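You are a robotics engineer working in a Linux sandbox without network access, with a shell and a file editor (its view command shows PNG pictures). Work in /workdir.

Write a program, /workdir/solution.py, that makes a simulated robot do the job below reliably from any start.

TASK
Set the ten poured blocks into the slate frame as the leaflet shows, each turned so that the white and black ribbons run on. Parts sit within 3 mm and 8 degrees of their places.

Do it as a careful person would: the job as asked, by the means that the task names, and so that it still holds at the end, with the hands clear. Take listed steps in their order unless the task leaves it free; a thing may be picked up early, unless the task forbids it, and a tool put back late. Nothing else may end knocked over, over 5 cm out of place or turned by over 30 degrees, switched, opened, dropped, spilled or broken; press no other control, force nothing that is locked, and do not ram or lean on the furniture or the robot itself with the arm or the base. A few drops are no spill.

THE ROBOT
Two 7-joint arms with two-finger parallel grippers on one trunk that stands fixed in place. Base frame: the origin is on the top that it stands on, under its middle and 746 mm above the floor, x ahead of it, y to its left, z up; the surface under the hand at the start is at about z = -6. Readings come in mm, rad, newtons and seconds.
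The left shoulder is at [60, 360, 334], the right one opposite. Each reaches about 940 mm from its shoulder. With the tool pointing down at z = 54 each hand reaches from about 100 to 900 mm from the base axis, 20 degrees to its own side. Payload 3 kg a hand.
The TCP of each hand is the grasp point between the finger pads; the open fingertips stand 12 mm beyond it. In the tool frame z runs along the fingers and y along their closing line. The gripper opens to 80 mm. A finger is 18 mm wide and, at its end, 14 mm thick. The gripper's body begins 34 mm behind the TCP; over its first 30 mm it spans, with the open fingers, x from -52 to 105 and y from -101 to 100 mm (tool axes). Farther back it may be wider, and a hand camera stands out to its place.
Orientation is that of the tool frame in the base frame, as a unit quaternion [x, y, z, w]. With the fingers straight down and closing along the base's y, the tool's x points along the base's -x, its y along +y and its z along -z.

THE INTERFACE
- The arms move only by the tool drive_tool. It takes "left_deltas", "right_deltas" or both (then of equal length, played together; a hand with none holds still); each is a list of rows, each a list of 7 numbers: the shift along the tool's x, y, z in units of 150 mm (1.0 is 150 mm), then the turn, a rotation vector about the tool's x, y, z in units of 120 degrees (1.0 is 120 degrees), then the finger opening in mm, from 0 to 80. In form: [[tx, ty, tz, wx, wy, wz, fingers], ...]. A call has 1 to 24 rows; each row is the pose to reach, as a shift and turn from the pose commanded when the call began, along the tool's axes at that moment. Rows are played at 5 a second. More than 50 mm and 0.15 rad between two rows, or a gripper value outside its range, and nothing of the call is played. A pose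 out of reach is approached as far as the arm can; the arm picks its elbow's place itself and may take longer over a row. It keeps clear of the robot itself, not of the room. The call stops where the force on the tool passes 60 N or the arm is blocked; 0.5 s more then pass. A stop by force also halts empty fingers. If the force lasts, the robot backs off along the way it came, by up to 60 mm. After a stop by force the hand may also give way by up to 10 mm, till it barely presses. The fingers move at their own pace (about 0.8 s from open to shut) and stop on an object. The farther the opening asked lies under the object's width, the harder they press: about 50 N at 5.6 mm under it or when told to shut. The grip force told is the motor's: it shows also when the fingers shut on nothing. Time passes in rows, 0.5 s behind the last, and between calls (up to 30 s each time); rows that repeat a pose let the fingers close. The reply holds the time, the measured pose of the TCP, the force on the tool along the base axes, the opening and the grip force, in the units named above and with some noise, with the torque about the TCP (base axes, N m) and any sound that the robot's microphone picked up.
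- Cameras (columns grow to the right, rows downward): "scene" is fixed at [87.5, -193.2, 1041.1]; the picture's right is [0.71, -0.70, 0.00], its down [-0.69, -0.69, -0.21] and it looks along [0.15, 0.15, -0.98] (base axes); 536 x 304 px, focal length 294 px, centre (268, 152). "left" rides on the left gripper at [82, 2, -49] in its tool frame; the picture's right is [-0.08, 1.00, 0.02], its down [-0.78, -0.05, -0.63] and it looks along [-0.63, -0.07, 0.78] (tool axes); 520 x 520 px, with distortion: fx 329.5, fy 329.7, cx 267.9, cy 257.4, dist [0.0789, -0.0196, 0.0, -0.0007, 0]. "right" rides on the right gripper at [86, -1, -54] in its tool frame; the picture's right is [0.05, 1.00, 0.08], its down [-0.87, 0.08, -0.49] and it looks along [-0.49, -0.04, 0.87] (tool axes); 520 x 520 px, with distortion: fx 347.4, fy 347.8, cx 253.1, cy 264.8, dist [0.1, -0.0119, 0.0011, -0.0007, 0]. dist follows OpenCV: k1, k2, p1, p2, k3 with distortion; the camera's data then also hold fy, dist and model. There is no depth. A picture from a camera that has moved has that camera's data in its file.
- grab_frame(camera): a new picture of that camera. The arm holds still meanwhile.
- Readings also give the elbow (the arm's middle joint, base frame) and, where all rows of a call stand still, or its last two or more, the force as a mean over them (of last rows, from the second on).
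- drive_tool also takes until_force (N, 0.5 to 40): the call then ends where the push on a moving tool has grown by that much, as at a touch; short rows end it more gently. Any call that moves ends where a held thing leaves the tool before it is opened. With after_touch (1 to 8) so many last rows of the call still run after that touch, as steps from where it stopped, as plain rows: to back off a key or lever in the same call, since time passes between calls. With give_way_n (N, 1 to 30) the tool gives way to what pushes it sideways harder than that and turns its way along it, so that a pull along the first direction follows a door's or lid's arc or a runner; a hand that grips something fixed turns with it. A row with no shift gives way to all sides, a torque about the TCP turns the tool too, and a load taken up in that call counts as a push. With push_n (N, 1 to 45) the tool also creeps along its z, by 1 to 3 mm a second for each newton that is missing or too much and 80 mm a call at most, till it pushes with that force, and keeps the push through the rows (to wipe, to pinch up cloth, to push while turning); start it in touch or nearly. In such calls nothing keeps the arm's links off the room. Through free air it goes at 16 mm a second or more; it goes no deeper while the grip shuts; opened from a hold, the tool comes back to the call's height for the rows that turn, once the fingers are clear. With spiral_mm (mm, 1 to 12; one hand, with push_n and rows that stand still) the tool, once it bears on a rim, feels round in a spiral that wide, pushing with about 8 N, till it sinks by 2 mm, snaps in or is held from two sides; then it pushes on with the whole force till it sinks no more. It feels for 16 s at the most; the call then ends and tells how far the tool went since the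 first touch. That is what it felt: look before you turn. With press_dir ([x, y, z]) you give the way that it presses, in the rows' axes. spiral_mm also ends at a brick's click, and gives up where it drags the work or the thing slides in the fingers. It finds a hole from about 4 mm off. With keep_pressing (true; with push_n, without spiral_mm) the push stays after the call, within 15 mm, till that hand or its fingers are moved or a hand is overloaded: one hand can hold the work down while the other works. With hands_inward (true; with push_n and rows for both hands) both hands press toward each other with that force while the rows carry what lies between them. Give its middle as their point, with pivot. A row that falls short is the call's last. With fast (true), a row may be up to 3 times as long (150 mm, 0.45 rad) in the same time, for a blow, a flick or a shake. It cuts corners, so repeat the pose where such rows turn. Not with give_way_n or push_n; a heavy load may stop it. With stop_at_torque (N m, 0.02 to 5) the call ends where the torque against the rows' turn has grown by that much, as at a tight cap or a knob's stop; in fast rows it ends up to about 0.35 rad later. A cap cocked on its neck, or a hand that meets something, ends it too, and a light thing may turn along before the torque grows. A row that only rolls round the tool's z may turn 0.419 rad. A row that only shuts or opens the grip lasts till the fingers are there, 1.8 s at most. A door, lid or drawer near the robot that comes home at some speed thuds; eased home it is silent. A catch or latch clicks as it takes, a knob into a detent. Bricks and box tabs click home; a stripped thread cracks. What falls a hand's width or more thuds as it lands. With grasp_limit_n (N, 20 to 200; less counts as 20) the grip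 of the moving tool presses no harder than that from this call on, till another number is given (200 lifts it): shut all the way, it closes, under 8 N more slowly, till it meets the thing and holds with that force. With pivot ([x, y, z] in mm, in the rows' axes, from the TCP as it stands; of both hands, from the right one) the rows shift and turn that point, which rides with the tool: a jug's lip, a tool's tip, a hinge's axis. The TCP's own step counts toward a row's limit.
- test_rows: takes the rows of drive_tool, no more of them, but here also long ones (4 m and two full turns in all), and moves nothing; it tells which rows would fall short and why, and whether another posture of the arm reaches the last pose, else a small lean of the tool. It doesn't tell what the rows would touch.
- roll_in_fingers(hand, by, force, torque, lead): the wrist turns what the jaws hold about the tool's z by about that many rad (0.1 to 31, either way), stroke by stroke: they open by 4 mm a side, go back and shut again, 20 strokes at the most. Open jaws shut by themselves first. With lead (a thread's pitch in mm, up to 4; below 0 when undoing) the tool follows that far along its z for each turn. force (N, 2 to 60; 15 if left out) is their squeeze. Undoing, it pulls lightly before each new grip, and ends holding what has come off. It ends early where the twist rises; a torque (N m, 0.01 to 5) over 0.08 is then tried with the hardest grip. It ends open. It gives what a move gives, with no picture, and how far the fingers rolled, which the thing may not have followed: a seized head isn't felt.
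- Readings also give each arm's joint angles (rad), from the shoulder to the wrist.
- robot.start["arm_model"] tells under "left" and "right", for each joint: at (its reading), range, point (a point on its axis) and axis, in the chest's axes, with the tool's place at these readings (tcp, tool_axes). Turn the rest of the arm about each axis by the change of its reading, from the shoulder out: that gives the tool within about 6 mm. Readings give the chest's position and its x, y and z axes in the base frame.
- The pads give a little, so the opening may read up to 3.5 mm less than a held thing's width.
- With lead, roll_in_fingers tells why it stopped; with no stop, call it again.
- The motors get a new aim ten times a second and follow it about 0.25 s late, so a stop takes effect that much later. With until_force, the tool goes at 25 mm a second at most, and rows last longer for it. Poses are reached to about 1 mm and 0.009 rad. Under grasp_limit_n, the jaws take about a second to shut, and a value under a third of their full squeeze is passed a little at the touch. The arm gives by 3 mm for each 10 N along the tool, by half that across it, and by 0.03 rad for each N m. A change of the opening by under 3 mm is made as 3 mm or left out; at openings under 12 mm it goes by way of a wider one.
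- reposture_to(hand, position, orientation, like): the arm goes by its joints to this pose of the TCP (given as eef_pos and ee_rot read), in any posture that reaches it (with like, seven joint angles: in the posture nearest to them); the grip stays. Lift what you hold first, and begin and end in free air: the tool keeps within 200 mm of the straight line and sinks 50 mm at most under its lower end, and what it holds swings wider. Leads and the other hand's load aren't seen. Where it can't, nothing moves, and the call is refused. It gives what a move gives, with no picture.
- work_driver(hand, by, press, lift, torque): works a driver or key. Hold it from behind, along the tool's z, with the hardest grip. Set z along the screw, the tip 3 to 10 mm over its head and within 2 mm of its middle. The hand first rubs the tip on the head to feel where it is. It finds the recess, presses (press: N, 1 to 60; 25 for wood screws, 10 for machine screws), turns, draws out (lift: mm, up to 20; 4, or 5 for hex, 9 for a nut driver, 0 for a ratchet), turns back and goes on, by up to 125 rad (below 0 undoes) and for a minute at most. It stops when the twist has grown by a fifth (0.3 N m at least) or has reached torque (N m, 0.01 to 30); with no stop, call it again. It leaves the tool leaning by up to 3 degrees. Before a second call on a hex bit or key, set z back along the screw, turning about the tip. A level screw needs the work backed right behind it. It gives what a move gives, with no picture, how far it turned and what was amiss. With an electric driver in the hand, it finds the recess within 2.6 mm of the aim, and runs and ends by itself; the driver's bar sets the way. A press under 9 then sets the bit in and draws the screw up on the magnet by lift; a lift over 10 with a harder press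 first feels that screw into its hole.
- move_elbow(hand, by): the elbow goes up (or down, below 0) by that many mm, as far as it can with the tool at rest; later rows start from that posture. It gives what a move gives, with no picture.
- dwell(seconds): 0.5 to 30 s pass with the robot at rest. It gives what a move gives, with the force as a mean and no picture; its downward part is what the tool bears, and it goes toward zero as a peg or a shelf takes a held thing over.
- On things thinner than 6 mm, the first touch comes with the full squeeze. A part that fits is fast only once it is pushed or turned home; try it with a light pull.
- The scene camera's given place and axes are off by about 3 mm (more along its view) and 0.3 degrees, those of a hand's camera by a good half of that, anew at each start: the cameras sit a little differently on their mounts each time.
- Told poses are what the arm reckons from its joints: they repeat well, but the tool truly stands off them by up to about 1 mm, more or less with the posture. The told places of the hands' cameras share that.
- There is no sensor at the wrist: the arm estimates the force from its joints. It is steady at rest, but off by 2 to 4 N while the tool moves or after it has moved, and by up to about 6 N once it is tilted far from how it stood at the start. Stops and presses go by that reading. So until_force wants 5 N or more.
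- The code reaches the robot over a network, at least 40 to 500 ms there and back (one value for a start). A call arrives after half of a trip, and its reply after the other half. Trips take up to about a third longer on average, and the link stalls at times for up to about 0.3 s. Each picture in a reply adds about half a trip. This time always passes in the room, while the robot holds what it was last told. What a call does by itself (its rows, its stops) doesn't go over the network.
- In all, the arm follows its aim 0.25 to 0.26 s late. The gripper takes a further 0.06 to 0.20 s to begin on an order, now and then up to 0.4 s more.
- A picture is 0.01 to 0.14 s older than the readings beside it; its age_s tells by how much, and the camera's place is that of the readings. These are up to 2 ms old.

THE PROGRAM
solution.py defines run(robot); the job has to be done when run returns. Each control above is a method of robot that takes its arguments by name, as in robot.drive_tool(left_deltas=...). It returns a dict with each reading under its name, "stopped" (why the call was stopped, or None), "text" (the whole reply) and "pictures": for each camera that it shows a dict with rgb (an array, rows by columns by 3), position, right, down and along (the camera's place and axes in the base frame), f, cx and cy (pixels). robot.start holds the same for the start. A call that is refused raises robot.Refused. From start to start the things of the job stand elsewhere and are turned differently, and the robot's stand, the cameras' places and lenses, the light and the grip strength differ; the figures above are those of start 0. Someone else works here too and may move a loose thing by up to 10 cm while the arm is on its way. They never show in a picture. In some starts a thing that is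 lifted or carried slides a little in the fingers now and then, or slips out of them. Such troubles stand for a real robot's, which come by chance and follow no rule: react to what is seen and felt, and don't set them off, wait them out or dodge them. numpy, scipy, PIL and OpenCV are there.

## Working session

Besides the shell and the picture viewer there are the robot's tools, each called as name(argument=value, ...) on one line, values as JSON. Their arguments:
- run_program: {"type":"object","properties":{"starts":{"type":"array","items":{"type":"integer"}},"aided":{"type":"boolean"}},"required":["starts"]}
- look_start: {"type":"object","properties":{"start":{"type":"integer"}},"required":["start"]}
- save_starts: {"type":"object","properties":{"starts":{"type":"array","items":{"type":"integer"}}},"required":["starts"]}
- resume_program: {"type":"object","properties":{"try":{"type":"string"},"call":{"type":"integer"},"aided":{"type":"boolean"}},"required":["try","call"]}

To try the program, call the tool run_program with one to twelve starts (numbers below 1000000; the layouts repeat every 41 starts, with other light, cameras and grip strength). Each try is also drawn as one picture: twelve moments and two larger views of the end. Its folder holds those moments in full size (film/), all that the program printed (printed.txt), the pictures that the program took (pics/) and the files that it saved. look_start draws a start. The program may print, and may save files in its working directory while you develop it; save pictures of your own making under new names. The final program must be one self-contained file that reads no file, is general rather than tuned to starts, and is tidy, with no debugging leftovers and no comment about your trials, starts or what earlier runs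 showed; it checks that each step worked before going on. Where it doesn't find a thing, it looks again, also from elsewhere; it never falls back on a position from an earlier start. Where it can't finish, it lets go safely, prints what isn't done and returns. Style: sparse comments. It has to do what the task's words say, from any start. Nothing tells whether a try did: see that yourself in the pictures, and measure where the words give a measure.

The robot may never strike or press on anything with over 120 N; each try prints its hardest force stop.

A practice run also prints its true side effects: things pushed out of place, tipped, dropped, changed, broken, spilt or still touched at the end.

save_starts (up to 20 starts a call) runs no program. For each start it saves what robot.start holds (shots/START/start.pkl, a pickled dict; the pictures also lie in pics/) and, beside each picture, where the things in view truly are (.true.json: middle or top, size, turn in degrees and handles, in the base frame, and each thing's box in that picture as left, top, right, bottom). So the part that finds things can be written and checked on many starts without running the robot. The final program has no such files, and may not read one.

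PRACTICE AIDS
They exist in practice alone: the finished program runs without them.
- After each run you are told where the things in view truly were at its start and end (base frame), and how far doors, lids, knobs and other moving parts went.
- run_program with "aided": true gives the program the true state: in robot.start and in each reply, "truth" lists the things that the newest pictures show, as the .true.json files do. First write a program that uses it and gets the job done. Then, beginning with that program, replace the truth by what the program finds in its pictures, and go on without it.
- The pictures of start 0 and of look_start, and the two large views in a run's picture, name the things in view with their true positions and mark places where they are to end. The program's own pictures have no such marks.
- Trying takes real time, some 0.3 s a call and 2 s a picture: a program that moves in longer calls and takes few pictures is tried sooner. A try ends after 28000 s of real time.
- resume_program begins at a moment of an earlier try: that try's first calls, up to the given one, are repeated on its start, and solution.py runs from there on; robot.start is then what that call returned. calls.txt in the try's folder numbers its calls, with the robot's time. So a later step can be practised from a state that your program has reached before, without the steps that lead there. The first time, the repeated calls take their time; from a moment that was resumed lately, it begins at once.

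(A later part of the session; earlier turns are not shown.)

```bash
cd /workdir && sed -n 1460,1940p solution.py
```

```text
                    return
        scene.leaflet = None
        raise Setback("the leaflet could not be read")

    def find_frame(self, views):
        targets = iter(SEARCH_TARGETS)
        while not self.eyes.find_frame(views):
            target = next(targets, None)
            if target is None:
                raise Setback("the frame was not found")
            views += self.look_down(np.array(target), 480)

    def calibrate(self, views):
        """Looks at the frame from several sides, for its size and place and for the cameras' true mounts."""
        centre = self.scene.frame_box()[0]
        for hand in HANDS:
            for yaws, leans in (((-1.5, -1.2), (0.3, 0.1)), ((0, -0.3, 0.3), (0.6, 0.75)), ((1.5, 1.2), (0.3, 0.1)),
                                ((0.3, 0, 0.6), (-0.15, 0))):
                views += self.look_at(hand, centre, 260, self.mover.arms[hand].bearing(centre) + np.array(yaws), leans)
        if not self.eyes.calibrate(views):
            raise Setback("the frame could not be measured")

    def hints_in(self, views):
        """Notes the blocks that show, and tells where doubtful faces or bare wood may be missing ones."""
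        eyes = self.eyes
        faces = eyes.find_blocks(views)[1]
        return faces + eyes.faces_on_frame(views) + eyes.lumps(views) if views and self.scene.missing() else []

    def search_at(self, spot):
        """Looks for a missing block at a spot, from up to three sides. Returns new hints."""
        known, views = len(self.scene.blocks), []
        for side in THREE_SIDES:
            views += self.look_down(spot, 250, *side)
            hints = self.hints_in(views)
            near = [hint for hint in hints if is_near(hint, spot, 60)]
            if len(self.scene.blocks) > known or len(views) > 1 and not near:
                return hints
            spot = near[0] if near else spot
        if near:
            self.eyes.find_stray(views, spot)
        return hints

    def find_blocks(self, views=()):
        """While a block is missing, looks closer at hints, those near lost blocks first, then all over the table."""
        scene, visited, sweep = self.scene, [], list(SEARCH_TARGETS)
        hints = self.hints_in(views)
        while scene.missing() and sweep and self.vain_sweeps < MOST_SWEEPS:
            former = [place for k, place in scene.lost.items() if k not in scene.blocks]
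            likely = [hint for hint in hints if any(is_near(hint, place, 150) for place in former)]
            spots = [spot for spot in likely + former + hints if not any(is_near(spot, seen, 40) for seen in visited)]
            if spots and len(visited) < 4 + (len(SEARCH_TARGETS) - len(sweep)) // 2:
                visited.append(spots[0])
                hints += self.search_at(spots[0])
            else:
                hints = self.hints_in(self.look_down(np.array(sweep.pop(0)), 430)) + hints
        self.vain_sweeps += bool(scene.missing())

    def get_bearings(self):
        scene = self.scene
        views = self.find_leaflet() if scene.leaflet is None else []
        views += self.overview()
        self.find_frame(views)
        self.calibrate(views)
        self.read_leaflet()
        self.find_blocks(views)
        x, y, yaw, width = scene.leaflet
        recognised = [place[:2] for k, place in scene.blocks.items() if self.eyes.certainty[k]]
        leaflet_ends = [[x, y] + side * width * turn(yaw)[:2, 0] for side in (-0.5, 0.5)]
        self.on_table = [[0, 0], scene.frame[:2], *recognised, *leaflet_ends]

    # ---- planning

    def openings(self, k, grip, place):
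        """The widest finger opening and the kind of approach that leave room round a block."""
        pose = raised(grip.pose(self.scene, k, place), 1)
        for spare in (24, 14, 9) if abs(place[4]) > 0.15 else (14, 9, 5):
            opening = self.scene.unit + spare
            if self.planner.hand_gap(pose, opening, k) < 1.5:
                continue
            for slanted in ((False, True) if abs(grip.lean) > 0.25 else (False,)):
                way = np.linspace(pose, grip.hover(self.scene, k, place, slanted), 5)[1:]
                if all(self.planner.hand_gap(step, opening, k) > 1.5 for step in way):
                    return opening, slanted
        return None

    def can_let_go(self, k, grip, place):
        pose = raised(grip.pose(self.scene, k, place), 2 if place[2] > self.scene.table else -3)
        return self.planner.hand_gap(pose, self.scene.unit + 6, k) > 0

    def transfers(self, k, source, grips, places, detours):
        """Ways to take block k from the source to one of the places, cheapest first."""
        scene, mover, options = self.scene, self.mover, []
        usable = [(grip, *room) for grip in grips if (room := self.openings(k, grip, source))]
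        for hand in HANDS:
            start, idle = (mover.joints(hand), mover.pose(hand)), mover.joints(other(hand))
            trips = [(*start, grip.hover(scene, k, source, slanted), grip.pose(scene, k, source))
                     for grip, _, slanted in usable]
            fetches = self.planner.routes(hand, trips, idle, False, detours)
            picks = [(routes[0], *use) for routes, use in zip(fetches, usable) if routes]
            picks = sorted(picks, key=lambda pick: pick[0].cost)[:max(2, 16 // len(places))]
            pairs = [(pick, place) for pick in picks for place in places if self.can_let_go(k, pick[1], place)]
            trips = [(fetch.joints, fetch.waypoints[2], grip.hover(scene, k, place, False), grip.pose(scene, k, place))
                     for (fetch, grip, _, _), place in pairs]
            carries = self.planner.routes(hand, trips, idle, True, detours)
            for routes, ((fetch, grip, opening, slanted), place) in zip(carries, pairs):
                if routes:
                    awkward = 60 * abs(grip.lean) + abs(grip.shift) + 2 * (scene.unit + 14 - opening)
                    cost = fetch.cost + routes[0].cost + awkward + 30 * self.failures[k, hand, grip.side]
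                    options.append(Transfer(cost, hand, grip, opening, slanted, fetch, routes[0], source, place))
        return cheapest(options)

    def seating_grips(self, k, leans=SEATING_LEANS):
        scene, seat = self.scene, self.scene.seat(k)
        taken = any(is_near(seat, place, scene.unit) for j, place in scene.blocks.items() if j != k)
        if taken or self.planner.way_out(seat, 0).any():
            return []
        grips = [Grip(side, lean, 0, False) for side in range(4) for lean in leans]
        return [grip for grip in grips if self.can_let_go(k, grip, seat)]

    def direct(self, k, source):
        options = []
        for leans, detours in (((0,), 3), (SEATING_LEANS, 10)):
            options += self.transfers(k, source, self.seating_grips(k, leans), [self.scene.seat(k)], detours)
            if any(option.cost < 80 for option in options):
                break
        return cheapest(options)

    def free_spots(self, k):
        """Clear places amid the things on the table, best first."""
        scene = self.scene
        hull = cv2.convexHull(np.float32(self.on_table))
        grid = np.array([[x, y, scene.table + 5] for x in range(100, 800, 20) for y in range(-500, 640, 20)
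                         if cv2.pointPolygonTest(hull, (x, y), True) > 15])
        room = np.min([box_distance(grid, *box) for box in scene.boxes(k)] + [scene.leaflet_distance(grid) - 50], 0)
        reach = np.array([np.linalg.norm(grid[:, :2] - arm.base, axis=1) for arm in self.mover.arms.values()])
        awkward = (np.maximum(310 - reach, 0) + np.maximum(reach - 720, 0)).sum(0) + np.maximum(230 - grid[:, 0], 0)
        way = sum(np.linalg.norm(grid[:, :2] - end[:2], axis=1) for end in (scene.blocks[k], scene.seat(k)))
        cost = awkward + 0.1 * way + 3 * np.maximum(80 - room, 0)
        spots = []
        for i in np.argsort(cost):
            if room[i] > 0.75 * scene.unit + 15 and all(np.linalg.norm(grid[i, :2] - spot) > 100 for spot in spots):
                spots.append(grid[i, :2])
        return spots[:6]

    def places_at(self, spot, roll):
        return [np.r_[spot, self.scene.table, self.scene.frame[2] + i * np.pi / 2, 0, roll] for i in range(4)]

    def relays(self, k):
        """Ways to set block k down on a free spot, from which it can then go to its pocket if that is free."""
        scene, source = self.scene, self.scene.blocks[k]
        grips = [Grip(side, lean, shift, deep) for side in range(4) for deep in {True, source[2] < scene.table + 5}
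                 for lean in (0, 0.25, -0.2, 0.5, -0.35, 0.7, -0.45, 0.85) for shift in (0, -7, 7, -14, 14)]
        for spot in self.free_spots(k):
            for option in self.transfers(k, source, grips, self.places_at(spot, 0), 8)[:6]:
                if not self.seating_grips(k) or self.direct(k, option.place):
                    yield option

    def rightings(self, k):
        """Ways to take a tumbled block to a free spot, rolled toward lying face up if it can be."""
        scene, source = self.scene, self.scene.blocks[k]
        _, half, deep = scene.half_size(k)
        points = [np.array([-x * half, 0, z * (deep - 3)]) for x in (0, 0.4, 0.86) for z in (-1, -0.5, 0, 0.5, 1)]
        for rolling, spot, angles in product((True, False), self.free_spots(k)[:3], readings(block_axes(source))):
            place, roll = np.r_[source[:3], angles], angles[2]
            end = max(0 if roll < 1.85 else np.pi / 2, roll - (LEANS[-1] - LEANS[0])) if rolling else roll
            grips = [Tipping(side, lean, point, roll) for side, lean, point in product((0, 2), LEANS, points)
                     if LEANS[0] - 0.01 < lean + (1 - side) * (end - roll) < LEANS[-1] + 0.01]
            grips = [grip for grip in grips
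                     if block_axes(place) @ grip.point @ tool_axes(grip.pose(scene, k, place))[:, 2] < 3]
            yield from self.transfers(k, place, grips, self.places_at(spot, end), 8)[:2]

    def ways_aside(self, k):
        return self.rightings(k) if is_tumbled(self.scene.blocks[k]) else self.relays(k)

    def in_the_way(self, k):
        """The neighbours without which block k could be taken."""
        blocks = self.scene.blocks
        for j in [j for j in blocks if j != k and is_near(blocks[j], blocks[k], 1.6 * self.scene.unit)]:
            place = blocks.pop(j)
            frees = next(self.ways_aside(k), None)
            blocks[j] = place
            if frees:
                yield j

    def agreed(self, options):
        """The first option whose whole way the robot agrees to."""
        for option in islice(options, 12):
            fetch, carry = option.fetch.waypoints, option.carry.waypoints
            if self.mover.allowed(option.hand, [*fetch, fetch[2], *carry]):
                return option
        return None

    # ---- handling

    def pick(self, k, option):
        """Returns False, with empty hands, if the block lies so differently that it needs a new plan."""
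        scene, mover, hand, grip = self.scene, self.mover, option.hand, option.grip
        scene.blocks[k] = option.source
        mover.opening[hand] = option.opening
        mover.move(hand, option.fetch.waypoints[:-1])
        if not self.eyes.locate_block(self.look(hand), k):
            self.failures[self.attempt] += 1
            scene.forget(k)
            return False
        source = scene.blocks[k]
        pose, hover = grip.pose(scene, k, source), grip.hover(scene, k, source, option.slanted)
        cramped = self.planner.hand_gap(raised(pose, 1), option.opening, k) < 0.7
        if cramped or not is_near(source, option.source, 10, 0.15):
            return False
        mover.move(hand, [hover, pose + (hover - pose) * 18 / (hover[2] - pose[2])], 0.6)
        if mover.drive(hand, [pose], 0.09, until_force=9):
            mover.set_fingers(hand, 0)
        if not mover.grips_block(hand):
            mover.set_fingers(hand, min(80, max(option.opening, mover.state[hand + "_opening"] + 4)))
            mover.drive(hand, [hover], 0.5)
            raise Setback(f"the {NAMES[k]} was not caught")
        self.load = Load(scene, hand, k, grip, mover.pose(hand))
        scene.seated.discard(k)
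        out = self.planner.way_out(source, 4)
        mover.move(hand, [raised(pose, 3), raised(pose, 5) + out, hover + out], 0.5)
        return True

    def carry(self, place):
        scene, mover, load = self.scene, self.mover, self.load
        goal = load.grip.hover(scene, load.k, place, False), load.grip.pose(scene, load.k, place)
        route = mover.find_route(load.hand, [goal], loaded=True)
        if route is None:
            raise Setback(f"there is no way to carry the {NAMES[load.k]}")
        mover.move(load.hand, route.waypoints[:-1])

    def look_at_load(self):
        view = self.look(self.load.hand)
        if not self.mover.grips_block(self.load.hand) or not self.eyes.locate_load(view, self.load):
            raise Setback(f"the {NAMES[self.load.k]} is not in the fingers as it should be")
        return view

    def let_go(self, place):
        """Frees the load and returns a picture from above it. A block that comes along is taken down again."""
        mover, load, self.load = self.mover, self.load, None
        hand, down = load.hand, mover.pose(load.hand)
        self.scene.blocks[load.k] = place
        for spare in (7, 14, 20):
            mover.set_fingers(hand, self.scene.unit + spare)
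            mover.move(hand, [raised(down, 55)], 0.6)
            view = self.look(hand)
            if not self.eyes.clings(view, load):
                return view
            mover.set_fingers(hand, 0)
            if not mover.grips_block(hand):
                return view
            mover.drive(hand, [down], 0.06, until_force=6)
        self.load = load
        raise Setback(f"the {NAMES[load.k]} clings to a finger")

    def lower(self, place):
        """Lowers the load till it rests, and lets it go."""
        mover, hand = self.mover, self.load.hand
        pose = self.load.pose(self.scene, place)
        mover.move(hand, [np.r_[pose[:2], mover.pose(hand)[2], pose[3:]]], 0.6)
        mover.drive(hand, [raised(pose, -1)], 0.09, until_force=6)
        self.let_go(place)

    def set_down(self, place):
        """Puts the load on the table. Unless it is sure to lie as planned, it then counts as lost."""
        load = self.load
        self.carry(place)
        located = self.eyes.locate_load(self.look(load.hand), load)
        if not self.mover.grips_block(load.hand):
            raise Setback(f"the {NAMES[load.k]} has left the fingers")
        self.lower(place)
        if not located or is_tumbled(load.source):
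            self.scene.forget(load.k)

    def aim(self):
        """The tool's pose that seats the load, from the load and the frame as they show side by side."""
        mover, load = self.mover, self.load
        views = [self.look_at_load()]
        if not (self.eyes.shows_frame_well(views[0]) and self.eyes.track_frame(views)):
            low = mover.pose(load.hand)
            mover.drive(load.hand, [raised(low, 60)], 0.6)
            views.append(self.look_at_load())
            if not self.eyes.track_frame(views):
                raise Setback("the frame is not where it was")
            mover.move(load.hand, [low], 0.6)
        return load.pose(self.scene, self.scene.seat(load.k))

    def press_home(self, hand, seated):
        """Pushes on gently for as long as the block sinks; returns how far it stays above its seat."""
        scene, mover = self.scene, self.mover
        beside = RIM if HEIGHTS[self.load.k] == LOW else FLOOR + LOW
        goal = raised(seated, max(-1.5, scene.table + beside * scene.unit + TIP_GAP + tip_depth(seated[4]) - seated[2]))
        if goal[2] - seated[2] > (RIM - FLOOR) * scene.unit / 2:
            raise Setback(f"the {NAMES[self.load.k]} is held too deep to go in")
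        for _ in range(3):
            before = mover.pose(hand)[2]
            mover.drive(hand, [goal], 0.045, until_force=6)
            if mover.pose(hand)[2] - max(goal[2], seated[2]) < 1.5 or before - mover.pose(hand)[2] < 0.7:
                break
        return mover.pose(hand)[2] - seated[2]

    def slide_frame(self, hand):
        """Draws the frame out by the held block where an arm's foot bars some of its pockets."""
        scene, mover, planner = self.scene, self.mover, self.planner
        shift = max((planner.way_out(scene.seat(k), 24) for k in range(10)), key=np.linalg.norm)
        length = min(np.linalg.norm(shift), LONGEST_SLIDE - self.slid)
        if length < 6:
            return
        start = mover.pose(hand)
        shift *= length / np.linalg.norm(shift)
        slab = Eyes.lay(FOOT_EDGES[:, 0], self.eyes.known_frame()) + shift[:3]
        if scene.leaflet_distance(slab).min() > ROOM_GAP and mover.allowed(hand, [start + shift]) \
                and planner.room_gap(place_balls(HAND_BALLS, start + shift), HAND_BALLS[:, 3]) > ROOM_GAP:
            mover.drive(hand, [start + shift], 0.09, until_force=25)
            moved = (mover.pose(hand) - start)[:2]
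            self.slid += np.linalg.norm(moved)
            scene.move_frame(scene.frame + np.append(moved, 0))

    def insert(self, place):
        scene, mover, hand, k = self.scene, self.mover, self.load.hand, self.load.k
        self.carry(place)
        depth, height = (RIM - FLOOR) * scene.unit, mover.pose(hand)[2]
        for nudge in NUDGES:
            seated = self.aim()
            seated[:2] += turn(seated[3])[:2, :2] @ nudge
            over = np.r_[seated[:2], height, seated[3:]]
            mover.move(hand, [over, raised(seated, depth + 7)], 0.5)
            for gap in (4.5, 3):
                mover.move(hand, [raised(seated, depth + gap)], 0.5)
            if self.press_home(hand, seated) < depth / 2 and mover.grips_block(hand):
                self.slide_frame(hand)
                return self.confirm(k, self.let_go(scene.seat(k)))
            mover.move(hand, [over], 0.5)
        raise Setback(f"the {NAMES[k]} does not go in")

    def confirm(self, k, *close_views):
        """Counts a block as seated once it is seen so. From farther off, its edges alone are no proof."""
        scene, eyes = self.scene, self.eyes
        scene.seated.discard(k)
        farther = (view for side in THREE_SIDES for view in self.look_down(scene.seat(k), 190, *side))
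        for view in chain(close_views, farther):
            scene.blocks[k] = scene.seat(k)
            if eyes.locate_block(view, k) if view in close_views else k in eyes.find_blocks([view], True)[0]:
                eyes.track_frame([view])
                if scene.is_in_seat(k, scene.blocks[k]):
                    scene.seated.add(k)
                    scene.blocks[k] = scene.seat(k)
                    return
        scene.forget(k)
        raise Setback(f"the {NAMES[k]} does not sit right")

    def transfer(self, k, options, put):
        """Tries the first option that the robot agrees to; returns whether there was one."""
        option = self.agreed(options)
        if option:
            self.attempt = k, option.hand, option.grip.side
            if self.pick(k, option):
                put(option.place)
            self.attempt = None
        return option is not None

    def advance(self, waiting):
        """Does one transfer for one of the waiting blocks."""
        scene = self.scene
        self.find_blocks()
        self.mover.park_both()
        known = sorted((k for k in waiting if k in scene.blocks), key=scene.lies_plainly)
        for k in known:
            if scene.is_in_seat(k, scene.blocks[k]):
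                return self.confirm(k)
            if not self.seating_grips(k):
                continue
            if not is_tumbled(scene.blocks[k]) and self.transfer(k, self.direct(k, scene.blocks[k]), self.insert):
                return
            if any(self.transfer(j, self.ways_aside(j), self.set_down) for j in chain([k], self.in_the_way(k))):
                return
        strays = [j for j in scene.blocks if j not in scene.seated and not scene.lies_plainly(j)]
        if any(self.transfer(j, self.ways_aside(j), self.set_down) for j in strays):
            return
        for k in known:
            if is_near(scene.blocks[k], scene.seat(k), 4, 0.1) and not is_tumbled(scene.blocks[k]):
                return self.confirm(k)
        for k in known + strays:
            scene.forget(k)
        raise Setback("no block that is due can be found and reached")

    def inspect(self, first_looks=()):
        """Looks over the frame; seated blocks that no view shows in their pockets count as loose again."""
        scene, unseen = self.scene, set(self.scene.seated)
        for views in chain(first_looks, (self.look_down(scene.frame, 270, side) for side in (0, 1.4, -1.4))):
            if views and not self.eyes.track_frame(views):
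                self.find_frame(views + self.overview())
            seen, _ = self.eyes.find_blocks(views, True)
            unseen -= {k for k, place in seen.items() if scene.is_in_seat(k, place)}
            if not unseen:
                break
        for k in unseen:
            with suppress(Setback):
                self.confirm(k)
        self.mover.park_both()

    def put_back(self):
        """Sets the load down on a free spot, else where it came from, else on whatever is below."""
        scene, mover, load = self.scene, self.mover, self.load
        here = mover.pose(load.hand)
        mover.drive(load.hand, [raised(here, max(0, scene.table + 80 - here[2]))], 0.5)
        places = [place for spot in self.free_spots(load.k)[:2] for place in self.places_at(spot, load.source[5])]
        for place in [*places, load.source] if load.source[2] < scene.table + 5 else places:
            with suppress(Setback):
                return self.set_down(place)
            if not self.load or not mover.grips_block(load.hand):
                return
        here = mover.pose(load.hand)
        below = (here[:3] + tool_axes(here) @ load.centre)[:2]
        tops = [centre[2] + half[2] for centre, half, yaw in scene.boxes(load.k)
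                if box_distance(np.append(below, centre[2]), centre, half, yaw) < 0.7 * scene.unit]
        yaw = here[3] - load.grip.side * np.pi / 2
        self.lower(np.r_[below, max(tops, default=scene.table), yaw, 0, load.source[5]])
        scene.forget(load.k)

    def free_hands(self):
        """Puts back what is held and lifts the hands."""
        scene, mover, load = self.scene, self.mover, self.load
        if load:
            mover.set_fingers(load.hand, 0)
            if mover.grips_block(load.hand):
                self.put_back()
            if self.load:
                self.load = None
                scene.forget(load.k)
                scene.lost[load.k] = np.r_[mover.pose(load.hand)[:4], 0, 0]
        for hand in HANDS:
            if mover.pose(hand)[2] < scene.table + 70:
                mover.drive(hand, [raised(mover.pose(hand), 55)], 0.6)

    def recover(self):
        self.failures[self.attempt] += 1
        self.free_hands()
        if self.on_table:
            views = self.overview()
            self.inspect([views])
            self.find_blocks(views)

    def waiting(self):
        """The blocks of the leaflet's first unfinished step."""
        return next((left for step in STEPS if (left := [k for k in step if k not in self.scene.seated])), [])

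    def work(self):
        if not self.on_table:
            self.get_bearings()
        for _ in range(30):
            if self.waiting():
                self.advance(self.waiting())
            if not self.waiting():
                self.inspect()
            if not self.waiting():
                return
        raise Setback("the work does not get on")

    def run(self):
        for setbacks in range(MOST_SETBACKS):
            try:
                if setbacks:
                    self.recover()
                self.work()
                print("All ten blocks sit in the frame as the leaflet shows.")
                return
            except Exception as trouble:  # whatever went wrong, the hands must not be left holding a block
                print(f"{type(trouble).__name__}: {trouble}")
        with suppress(Setback, self.mover.robot.Refused):
            self.free_hands()
            self.mover.park_both()
        loose = [NAMES[k] for k in range(10) if k not in self.scene.seated]
        print("Not done:", "setting the " + ", ".join(loose) if loose else "the last check of the picture")


def run(robot):
    Job(robot).run()
```

run_program(starts=[40,235,236,237,238,239,240,241,242,243], aided=false)

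```text
start 40: the program ran to its end; ended at 550 s after 319 calls; force stops 0; side effects: none; picture: runs/038_start40/film.png
truly, at the start (base frame, mm): slate frame middle [343.0, -41.0, 4.0], turned -91.0 degrees; low purple block middle [459.0, -42.0, 4.0], turned 9.0 degrees; tall purple block middle [203.0, -207.0, 11.0], turned -100.0 degrees; tall blue block middle [262.0, -265.0, 11.0], turned -11.0 degrees; low blue block middle [378.0, 183.0, 4.0], turned -65.0 degrees; low green block middle [162.0, 11.0, 4.0], turned 9.0 degrees; tall green block middle [573.0, 220.0, 11.0], turned 55.0 degrees; tall yellow block middle [122.0, -79.0, 11.0], turned 25.0 degrees; low yellow block middle [203.0, -101.0, 4.0], turned -111.0 degrees; low red block middle [226.0, -386.0, 4.0], turned -177.0 degrees; tall red block middle [227.0, 268.0, 11.0], turned 37.0 degrees; leaflet middle [616.0, -139.0, 138.0], turned -95.0 degrees
truly, at the end (base frame, mm): slate frame middle [343.0, -41.0, 4.0], turned -92.0 degrees; low purple block middle [377.0, 58.0, 14.0], turned -91.0 degrees; tall purple block middle [328.0, 59.0, 21.0], turned -92.0 degrees; tall blue block middle [375.0, 8.0, 21.0], turned -92.0 degrees; low blue block middle [326.0, 9.0, 14.0], turned -92.0 degrees; low green block middle [374.0, -42.0, 14.0], turned -92.0 degrees; tall green block middle [324.0, -41.0, 21.0], turned -92.0 degrees; tall yellow block middle [372.0, -93.0, 21.0], turned -91.0 degrees; low yellow block middle [322.0, -90.0, 14.0], turned -92.0 degrees; low red block middle [371.0, -142.0, 14.0], turned -92.0 degrees; tall red block middle [321.0, -141.0, 21.0], turned -92.0 degrees
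Setback: the right hand fell short: stopped in row 10 (right hand): the held thing left the tool; the commanded pose is now the measured one
All ten blocks sit in the frame as the leaflet shows.

start 235: the program ran to its end; ended at 418 s after 272 calls; force stops 0; side effects: none; picture: runs/038_start235/film.png
truly, at the start (base frame, mm): slate frame middle [348.0, 64.0, 4.0], turned -92.0 degrees; low purple block middle [582.0, 277.0, 3.0], turned 104.0 degrees; tall purple block middle [499.0, -134.0, 11.0], turned 40.0 degrees; tall blue block middle [391.0, 317.0, 11.0], turned 87.0 degrees; low blue block middle [129.0, -211.0, 3.0], turned 111.0 degrees; low green block middle [391.0, 252.0, 3.0], turned 0.0 degrees; tall green block middle [511.0, 202.0, 11.0], turned -155.0 degrees; tall yellow block middle [310.0, -209.0, 11.0], turned -177.0 degrees; low yellow block middle [124.0, -44.0, 3.0], turned 167.0 degrees; low red block middle [127.0, 57.0, 3.0], turned -139.0 degrees; tall red block middle [479.0, -218.0, 11.0], turned 16.0 degrees; leaflet middle [662.0, 22.0, 117.0], turned -89.0 degrees
truly, at the end (base frame, mm): slate frame middle [347.0, 64.0, 4.0], turned -92.0 degrees; low purple block middle [385.0, 172.0, 14.0], turned -93.0 degrees; tall purple block middle [331.0, 174.0, 22.0], turned -92.0 degrees; tall blue block middle [383.0, 117.0, 22.0], turned -92.0 degrees; low blue block middle [330.0, 119.0, 14.0], turned -92.0 degrees; low green block middle [381.0, 64.0, 14.0], turned -92.0 degrees; tall green block middle [327.0, 65.0, 22.0], turned -92.0 degrees; tall yellow block middle [380.0, 8.0, 22.0], turned -92.0 degrees; low yellow block middle [325.0, 11.0, 14.0], turned -92.0 degrees; low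 red block middle [378.0, -45.0, 14.0], turned -92.0 degrees; tall red block middle [324.0, -44.0, 22.0], turned -92.0 degrees
Setback: the tall red block was not caught
All ten blocks sit in the frame as the leaflet shows.

start 236: the program ran to its end; ended at 459 s after 302 calls; force stops 0; side effects: none; picture: runs/038_start236/film.png
truly, at the start (base frame, mm): slate frame middle [428.0, 172.0, 8.0], turned -149.0 degrees; low purple block middle [-26.0, 125.0, 7.0], turned -83.0 degrees; tall purple block middle [494.0, 472.0, 14.0], turned 5.0 degrees; tall blue block middle [184.0, -110.0, 14.0], turned 69.0 degrees; low blue block middle [642.0, 461.0, 7.0], turned 25.0 degrees; low green block middle [503.0, 365.0, 7.0], turned -66.0 degrees; tall green block middle [285.0, 369.0, 14.0], turned 40.0 degrees; tall yellow block middle [248.0, 198.0, 14.0], turned 108.0 degrees; low yellow block middle [595.0, 264.0, 7.0], turned 77.0 degrees; low red block middle [216.0, 18.0, 7.0], turned 94.0 degrees; tall red block middle [269.0, 280.0, 14.0], turned 93.0 degrees; leaflet middle [626.0, -4.0, 140.0], turned -137.0 degrees
truly, at the end (base frame, mm): slate frame middle [428.0, 173.0, 8.0], turned -149.0 degrees; low purple block middle [530.0, 198.0, 18.0], turned -149.0 degrees; tall purple block middle [503.0, 242.0, 25.0], turned -149.0 degrees; tall blue block middle [487.0, 173.0, 25.0], turned -149.0 degrees; low blue block middle [461.0, 215.0, 18.0], turned -149.0 degrees; low green block middle [444.0, 147.0, 18.0], turned -149.0 degrees; tall green block middle [418.0, 189.0, 25.0], turned -149.0 degrees; tall yellow block middle [402.0, 121.0, 25.0], turned -148.0 degrees; low yellow block middle [375.0, 164.0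, 18.0], turned -148.0 degrees; low red block middle [358.0, 95.0, 18.0], turned -149.0 degrees; tall red block middle [332.0, 137.0, 25.0], turned -149.0 degrees
Setback: the low blue block was not caught
All ten blocks sit in the frame as the leaflet shows.

start 237: the program ran to its end; ended at 419 s after 258 calls; force stops 0; side effects: none; picture: runs/038_start237/film.png
truly, at the start (base frame, mm): slate frame middle [397.0, 63.0, 8.0], turned 74.0 degrees; low purple block middle [235.0, -28.0, 7.0], turned -154.0 degrees; tall purple block middle [360.0, 271.0, 15.0], turned 82.0 degrees; tall blue block middle [246.0, -295.0, 15.0], turned -83.0 degrees; low blue block middle [470.0, 346.0, 7.0], turned -73.0 degrees; low green block middle [161.0, 174.0, 7.0], turned -87.0 degrees; tall green block middle [298.0, 331.0, 15.0], turned 164.0 degrees; tall yellow block middle [149.0, -239.0, 15.0], turned 156.0 degrees; low yellow block middle [463.0, -290.0, 7.0], turned -57.0 degrees; low red block middle [250.0, 69.0, 7.0], turned 82.0 degrees; tall red block middle [425.0, -176.0, 15.0], turned -157.0 degrees; leaflet middle [667.0, 12.0, 141.0], turned -87.0 degrees
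truly, at the end (base frame, mm): slate frame middle [397.0, 63.0, 8.0], turned 74.0 degrees; low purple block middle [332.0, -38.0, 19.0], turned 74.0 degrees; tall purple block middle [386.0, -53.0, 27.0], turned 74.0 degrees; tall blue block middle [347.0, 17.0, 27.0], turned 74.0 degrees; low blue block middle [401.0, 1.0, 19.0], turned 74.0 degrees; low green block middle [363.0, 72.0, 19.0], turned 74.0 degrees; tall green block middle [418.0, 57.0, 27.0], turned 74.0 degrees; tall yellow block middle [379.0, 128.0, 27.0], turned 74.0 degrees; low yellow block middle [433.0, 112.0, 19.0], turned 74.0 degrees; low red block middle [394.0, 183.0, 19.0], turned 73.0 degrees; tall red block middle [449.0, 166.0, 27.0], turned 74.0 degrees
All ten blocks sit in the frame as the leaflet shows.

start 238: the program ran to its end; ended at 458 s after 286 calls; force stops 0; side effects: none; picture: runs/038_start238/film.png
truly, at the start (base frame, mm): slate frame middle [296.0, -73.0, 5.0], turned 177.0 degrees; low purple block middle [381.0, 326.0, 4.0], turned -33.0 degrees; tall purple block middle [313.0, -362.0, 12.0], turned -135.0 degrees; tall blue block middle [227.0, 169.0, 12.0], turned -143.0 degrees; low blue block middle [236.0, 244.0, 4.0], turned 165.0 degrees; low green block middle [634.0, 229.0, 4.0], turned -125.0 degrees; tall green block middle [332.0, -249.0, 12.0], turned 82.0 degrees; tall yellow block middle [496.0, -247.0, 12.0], turned -64.0 degrees; low yellow block middle [467.0, -407.0, 4.0], turned -115.0 degrees; low red block middle [243.0, -427.0, 4.0], turned -33.0 degrees; tall red block middle [433.0, 189.0, 12.0], turned 44.0 degrees; leaflet middle [678.0, -31.0, 127.0], turned -84.0 degrees
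truly, at the end (base frame, mm): slate frame middle [297.0, -73.0, 5.0], turned 177.0 degrees; low purple block middle [404.0, -114.0, 15.0], turned 176.0 degrees; tall purple block middle [407.0, -59.0, 23.0], turned 176.0 degrees; tall blue block middle [349.0, -111.0, 23.0], turned 176.0 degrees; low blue block middle [352.0, -57.0, 15.0], turned 177.0 degrees; low green block middle [295.0, -107.0, 15.0], turned 176.0 degrees; tall green block middle [298.0, -53.0, 23.0], turned 176.0 degrees; tall yellow block middle [241.0, -105.0, 23.0], turned 177.0 degrees; low yellow block middle [244.0, -50.0, 15.0], turned 177.0 degrees; low red block middle [187.0, -101.0, 15.0], turned 176.0 degrees; tall red block middle [190.0, -47.0, 23.0], turned 177.0 degrees
All ten blocks sit in the frame as the leaflet shows.

start 239: the program ran to its end; ended at 677 s after 396 calls; force stops 0; side effects: none; picture: runs/038_start239/film.png
truly, at the start (base frame, mm): slate frame middle [278.0, 330.0, 5.0], turned -178.0 degrees; low purple block middle [481.0, 110.0, 4.0], turned 54.0 degrees; tall purple block middle [419.0, 497.0, 12.0], turned 157.0 degrees; tall blue block middle [454.0, 600.0, 12.0], turned -175.0 degrees; low blue block middle [255.0, 472.0, 4.0], turned 24.0 degrees; low green block middle [263.0, 590.0, 4.0], turned 113.0 degrees; tall green block middle [168.0, -115.0, 12.0], turned 11.0 degrees; tall yellow block middle [104.0, 102.0, 12.0], turned -84.0 degrees; low yellow block middle [400.0, 61.0, 4.0], turned 177.0 degrees; tall red block middle [365.0, 183.0, 12.0], turned -136.0 degrees; leaflet middle [632.0, 343.0, 118.0], turned -88.0 degrees
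truly, at the end (base frame, mm): slate frame middle [321.0, 325.0, 5.0], turned -178.0 degrees; low purple block middle [431.0, 295.0, 15.0], turned -178.0 degrees; tall purple block middle [428.0, 350.0, 23.0], turned -178.0 degrees; tall blue block middle [376.0, 294.0, 23.0], turned -178.0 degrees; low blue block middle [374.0, 348.0, 15.0], turned -178.0 degrees; low green block middle [322.0, 292.0, 15.0], turned -177.0 degrees; tall green block middle [321.0, 345.0, 23.0], turned -177.0 degrees; tall yellow block middle [268.0, 289.0, 23.0], turned -178.0 degrees; low yellow block middle [267.0, 342.0, 15.0], turned -178.0 degrees; low red block middle [214.0, 287.0, 15.0], turned -178.0 degrees; tall red block middle [213.0, 341.0, 23.0], turned -177.0 degrees
Setback: the left hand fell short: out of reach
Setback: the left hand fell short: out of reach
Setback: the left hand fell short: out of reach
Setback: the left hand fell short: out of reach
Setback: the left hand fell short: out of reach
Setback: the left hand fell short: out of reach
All ten blocks sit in the frame as the leaflet shows.

start 240: the program ran to its end; ended at 464 s after 314 calls; force stops 0; side effects: none; picture: runs/038_start240/film.png
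truly, at the start (base frame, mm): slate frame middle [340.0, -105.0, 2.0], turned 85.0 degrees; low purple block middle [474.0, -44.0, 1.0], turned 2.0 degrees; tall purple block middle [44.0, -180.0, 9.0], turned 83.0 degrees; tall blue block middle [264.0, -391.0, 9.0], turned -146.0 degrees; low blue block middle [454.0, -348.0, 1.0], turned -81.0 degrees; low green block middle [478.0, -245.0, 1.0], turned -159.0 degrees; tall green block middle [481.0, -167.0, 9.0], turned 101.0 degrees; tall yellow block middle [521.0, 73.0, 9.0], turned -39.0 degrees; low yellow block middle [184.0, -150.0, 1.0], turned 85.0 degrees; low red block middle [408.0, 164.0, 1.0], turned -76.0 degrees; tall red block middle [464.0, 249.0, 9.0], turned 156.0 degrees; leaflet middle [673.0, -142.0, 124.0], turned -95.0 degrees
truly, at the end (base frame, mm): slate frame middle [340.0, -105.0, 2.0], turned 85.0 degrees; low purple block middle [297.0, -211.0, 13.0], turned 86.0 degrees; tall purple block middle [352.0, -216.0, 20.0], turned 85.0 degrees; tall blue block middle [302.0, -156.0, 20.0], turned 84.0 degrees; low blue block middle [356.0, -161.0, 13.0], turned 85.0 degrees; low green block middle [306.0, -102.0, 13.0], turned 85.0 degrees; tall green block middle [361.0, -106.0, 20.0], turned 85.0 degrees; tall yellow block middle [311.0, -48.0, 20.0], turned 85.0 degrees; low yellow block middle [365.0, -51.0, 13.0], turned 86.0 degrees; low red block middle [315.0, 7.0, 13.0], turned 86.0 degrees; tall red block middle [370.0, 3.0, 20.0], turned 85.0 degrees
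Setback: the left hand fell short: stopped in row 5 (left hand): the held thing left the tool; the commanded pose is now the measured one
Setback: the left hand fell short: stopped in row 12 (left hand): the held thing left the tool; the commanded pose is now the measured one
All ten blocks sit in the frame as the leaflet shows.

start 241: the program ran to its end; ended at 516 s after 319 calls; force stops 0; side effects: none; picture: runs/038_start241/film.png
truly, at the start (base frame, mm): slate frame middle [361.0, -68.0, 4.0], turned -90.0 degrees; low purple block middle [202.0, 151.0, 3.0], turned -161.0 degrees; tall purple block middle [155.0, -216.0, 10.0], turned -12.0 degrees; tall blue block middle [428.0, 170.0, 10.0], turned 57.0 degrees; low blue block middle [268.0, -343.0, 3.0], turned 4.0 degrees; low green block middle [456.0, -304.0, 3.0], turned -84.0 degrees; tall green block middle [301.0, 149.0, 10.0], turned 56.0 degrees; tall yellow block middle [371.0, -339.0, 10.0], turned 141.0 degrees; low yellow block middle [547.0, 267.0, 3.0], turned -48.0 degrees; low red block middle [429.0, -462.0, 3.0], turned 133.0 degrees; tall red block middle [170.0, -67.0, 10.0], turned 58.0 degrees; leaflet middle [670.0, -101.0, 117.0], turned -93.0 degrees
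truly, at the end (base frame, mm): slate frame middle [361.0, -68.0, 4.0], turned -90.0 degrees; low purple block middle [393.0, 36.0, 14.0], turned -90.0 degrees; tall purple block middle [343.0, 36.0, 21.0], turned -90.0 degrees; tall blue block middle [394.0, -16.0, 21.0], turned -90.0 degrees; low blue block middle [343.0, -16.0, 14.0], turned -90.0 degrees; low green block middle [394.0, -67.0, 14.0], turned -90.0 degrees; tall green block middle [342.0, -67.0, 21.0], turned -90.0 degrees; tall yellow block middle [394.0, -119.0, 21.0], turned -90.0 degrees; low yellow block middle [342.0, -119.0, 14.0], turned -90.0 degrees; low red block middle [394.0, -170.0, 14.0], turned -90.0 degrees; tall red block middle [342.0, -171.0, 21.0], turned -90.0 degrees
Setback: the left hand fell short: stopped in row 9 (left hand): the held thing left the tool; the commanded pose is now the measured one
Setback: the left hand fell short: stopped in row 6 (left hand): the held thing left the tool; the commanded pose is now the measured one
All ten blocks sit in the frame as the leaflet shows.

start 242: the program ran to its end; ended at 467 s after 287 calls; force stops 0; side effects: none; picture: runs/038_start242/film.png
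truly, at the start (base frame, mm): slate frame middle [408.0, 11.0, 3.0], turned -86.0 degrees; low purple block middle [272.0, -95.0, 2.0], turned -150.0 degrees; tall purple block middle [159.0, 0.0, 10.0], turned -106.0 degrees; tall blue block middle [304.0, -308.0, 10.0], turned -4.0 degrees; low blue block middle [607.0, -245.0, 2.0], turned -115.0 degrees; low green block middle [235.0, 68.0, 2.0], turned -114.0 degrees; tall green block middle [470.0, -213.0, 10.0], turned -104.0 degrees; tall yellow block middle [307.0, 232.0, 10.0], turned 179.0 degrees; low yellow block middle [284.0, -236.0, 2.0], turned 84.0 degrees; low red block middle [62.0, 93.0, 2.0], turned 12.0 degrees; tall red block middle [516.0, 332.0, 10.0], turned 46.0 degrees; leaflet middle [601.0, 94.0, 116.0], turned -86.0 degrees
truly, at the end (base frame, mm): slate frame middle [409.0, 11.0, 3.0], turned -86.0 degrees; low purple block middle [436.0, 120.0, 13.0], turned -86.0 degrees; tall purple block middle [382.0, 117.0, 21.0], turned -86.0 degrees; tall blue block middle [439.0, 67.0, 21.0], turned -86.0 degrees; low blue block middle [386.0, 64.0, 13.0], turned -87.0 degrees; low green block middle [442.0, 14.0, 13.0], turned -86.0 degrees; tall green block middle [389.0, 9.0, 21.0], turned -86.0 degrees; tall yellow block middle [445.0, -39.0, 21.0], turned -87.0 degrees; low yellow block middle [393.0, -44.0, 13.0], turned -87.0 degrees; low red block middle [449.0, -93.0, 13.0], turned -87.0 degrees; tall red block middle [395.0, -97.0, 21.0], turned -86.0 degrees
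All ten blocks sit in the frame as the leaflet shows.

start 243: the program ran to its end; ended at 517 s after 313 calls; force stops 0; side effects: none; picture: runs/038_start243/film.png
truly, at the start (base frame, mm): slate frame middle [334.0, -45.0, 9.0], turned -82.0 degrees; low purple block middle [213.0, -150.0, 8.0], turned 117.0 degrees; tall purple block middle [108.0, 3.0, 16.0], turned 130.0 degrees; tall blue block middle [380.0, -432.0, 16.0], turned 45.0 degrees; low blue block middle [345.0, 203.0, 8.0], turned -43.0 degrees; low green block middle [254.0, 223.0, 8.0], turned -79.0 degrees; tall green block middle [206.0, 318.0, 16.0], turned 79.0 degrees; tall yellow block middle [204.0, -29.0, 16.0], turned -8.0 degrees; low yellow block middle [227.0, -272.0, 8.0], turned 123.0 degrees; low red block middle [399.0, 343.0, 8.0], turned 19.0 degrees; tall red block middle [158.0, 78.0, 16.0], turned -7.0 degrees; leaflet middle [598.0, -9.0, 138.0], turned -86.0 degrees
truly, at the end (base frame, mm): slate frame middle [335.0, -46.0, 9.0], turned -82.0 degrees; low purple block middle [353.0, 63.0, 19.0], turned -82.0 degrees; tall purple block middle [300.0, 55.0, 26.0], turned -82.0 degrees; tall blue block middle [360.0, 11.0, 26.0], turned -82.0 degrees; low blue block middle [308.0, 3.0, 19.0], turned -83.0 degrees; low green block middle [368.0, -41.0, 19.0], turned -83.0 degrees; tall green block middle [315.0, -49.0, 26.0], turned -82.0 degrees; tall yellow block middle [375.0, -93.0, 26.0], turned -82.0 degrees; low yellow block middle [323.0, -101.0, 19.0], turned -82.0 degrees; low red block middle [382.0, -146.0, 19.0], turned -82.0 degrees; tall red block middle [331.0, -153.0, 26.0], turned -82.0 degrees
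Setback: the right hand fell short: stopped in row 5 (right hand): the held thing left the tool; the commanded pose is now the measured one
Setback: the right hand fell short: stopped in row 5 (right hand): the held thing left the tool; the commanded pose is now the measured one
All ten blocks sit in the frame as the leaflet shows.
```

View /workdir/runs/038_start40/film.png

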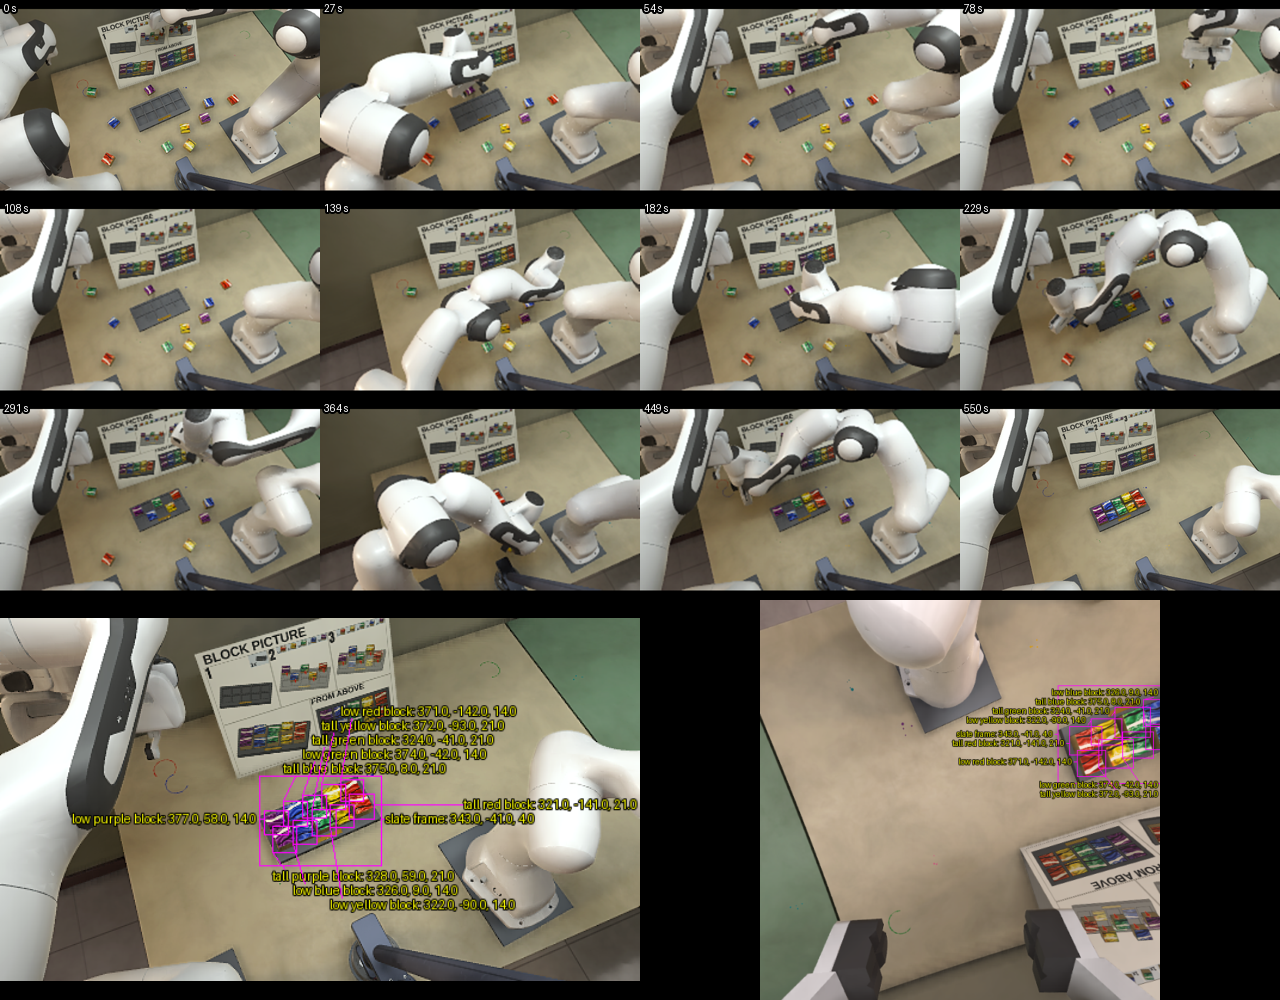

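View /workdir/runs/038_start239/film.png

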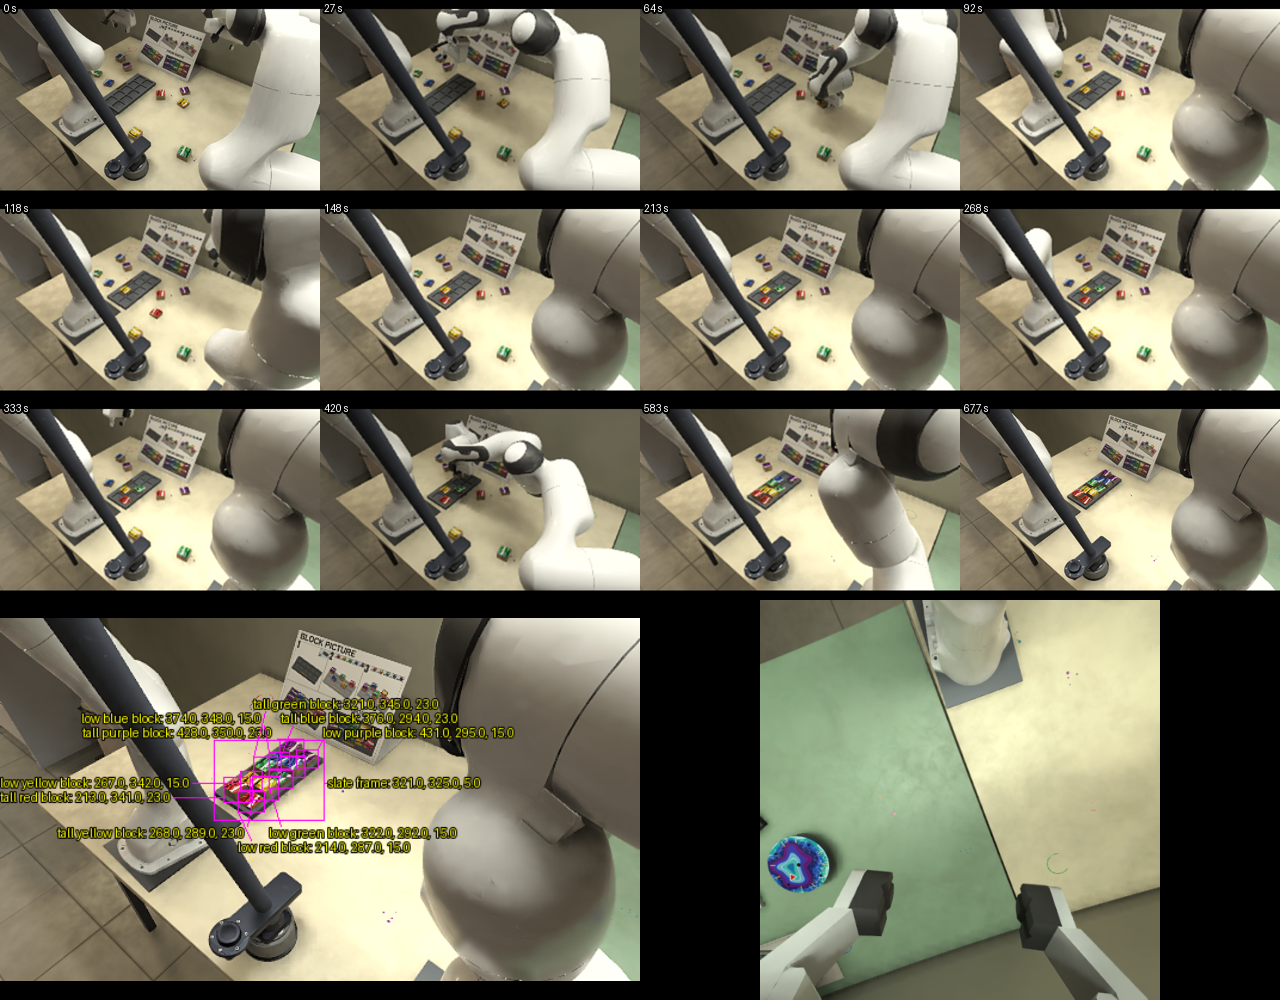

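```bash
cd /workdir && ls runs/038_start239 runs/038_start239/film | head -50; head -c 1500 runs/038_start239/calls.txt; echo; cat runs/038_start239/printed.txt; cat dev/rep.py | head -60
```

```text
runs/038_start239:
calls.txt
film
film.png
pics
printed.txt
solution.py

runs/038_start239/film:
00_0s.png
01_27s.png
02_64s.png
03_92s.png
04_118s.png
05_148s.png
06_213s.png
07_268s.png
08_333s.png
09_420s.png
10_583s.png
11_677s.png
1 1.5 s drive_tool
2 3.2 s drive_tool
3 3.4 s test_rows
4 6.2 s drive_tool
5 6.5 s test_rows
6 8.5 s drive_tool
7 8.7 s grab_frame
8 9.1 s grab_frame
9 11.4 s reposture_to
10 13.9 s reposture_to
11 14.1 s grab_frame
12 14.5 s grab_frame
13 16.4 s test_rows
14 18.9 s drive_tool
15 19.1 s grab_frame
16 21.5 s reposture_to
17 21.8 s test_rows
18 26.8 s drive_tool
19 28.0 s dwell
20 29.0 s drive_tool
21 29.2 s grab_frame
22 29.8 s test_rows
23 32.9 s drive_tool
24 35.9 s drive_tool
25 36.1 s grab_frame
26 36.6 s test_rows
27 38.5 s drive_tool
28 38.8 s grab_frame
29 43.0 s reposture_to
30 43.3 s test_rows
31 45.9 s drive_tool
32 46.1 s grab_frame
33 51.6 s reposture_to
34 51.9 s test_rows
35 55.5 s drive_tool
36 58.9 s drive_tool
37 59.1 s grab_frame
38 60.7 s drive_tool
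39 62.4 s drive_tool
40 64.3 s drive_tool
41 66.1 s drive_tool
42 66.4 s test_rows
43 69.0 s drive_tool
44 69.3 s grab_frame
45 71.0 s drive_tool
46 71.9 s drive_tool
47 72.9 s drive_tool
48 74.6 s drive_tool
49 74.9 s test_rows
50 77.8 s drive_tool
51 79.2 s drive_tool
52 80.5 s drive_tool
53 80.8 s grab_frame
54 83.5 s reposture_to
55 85.7 s reposture_to
56 88.1 s test_rows
57 92.0 s drive_tool
58 92.2 s grab_frame
59 93.8 s drive_tool
60 95.6 s drive_tool
61 97.7 s drive_tool
62 99.5 s drive_tool
63 99.8 s test_rows
64 103.9 s drive_tool
65 104.2 s grab_frame
66 105.3 s drive_tool
67 109.0 s drive_tool
68 110.4 s drive_tool
69 111.8 s drive_tool
70 112.0 s grab_frame
71 114.6 s reposture_to
72 114.9 s test_row
Setback: the left hand fell short: out of reach
Setback: the left hand fell short: out of reach
Setback: the left hand fell short: out of reach
Setback: the left hand fell short: out of reach
Setback: the left hand fell short: out of reach
Setback: the left hand fell short: out of reach
All ten blocks sit in the frame as the leaflet shows.
"""summary of runs: python dev/rep.py 015"""
import sys,glob,re
for d in sorted(sum([glob.glob(f'/workdir/runs/{a}*') for a in sys.argv[1:]],[])):
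    try: L=open(d+'/log.txt').read().split('\n')
    except Exception as e: print(d,e); continue
    ph=[float(l.split('-> ')[1].split()[0]) for l in L if l[7:17]=='press_home']
    first=[l for l in L if ' agreed ' in l]
    print('==',d.split('/')[-1],'first',first[0].split()[0] if first else None,'press',' '.join('%.1f'%p for p in ph[:24]),'relays',sum(l[7:12]=='lower' for l in L))
    n=0
    for l in L:
        if " miss " in l[:14] or " clings " in l and '-> False' in l or "track_frame" in l or "the held thing left" in l and "!!" not in l: continue
        n+= "!!" in l or bool(re.search(r" (force|STOP) ",l[:14]))
        if n>25: break
        if '!!' in l: print('  ',l.split('|')[0][:150])
        elif re.search(r' (miss|force|STOP) ',l[:14]) or ('-> False' in l and ' find_blocks' not in l): print('  ',l[:210])
```

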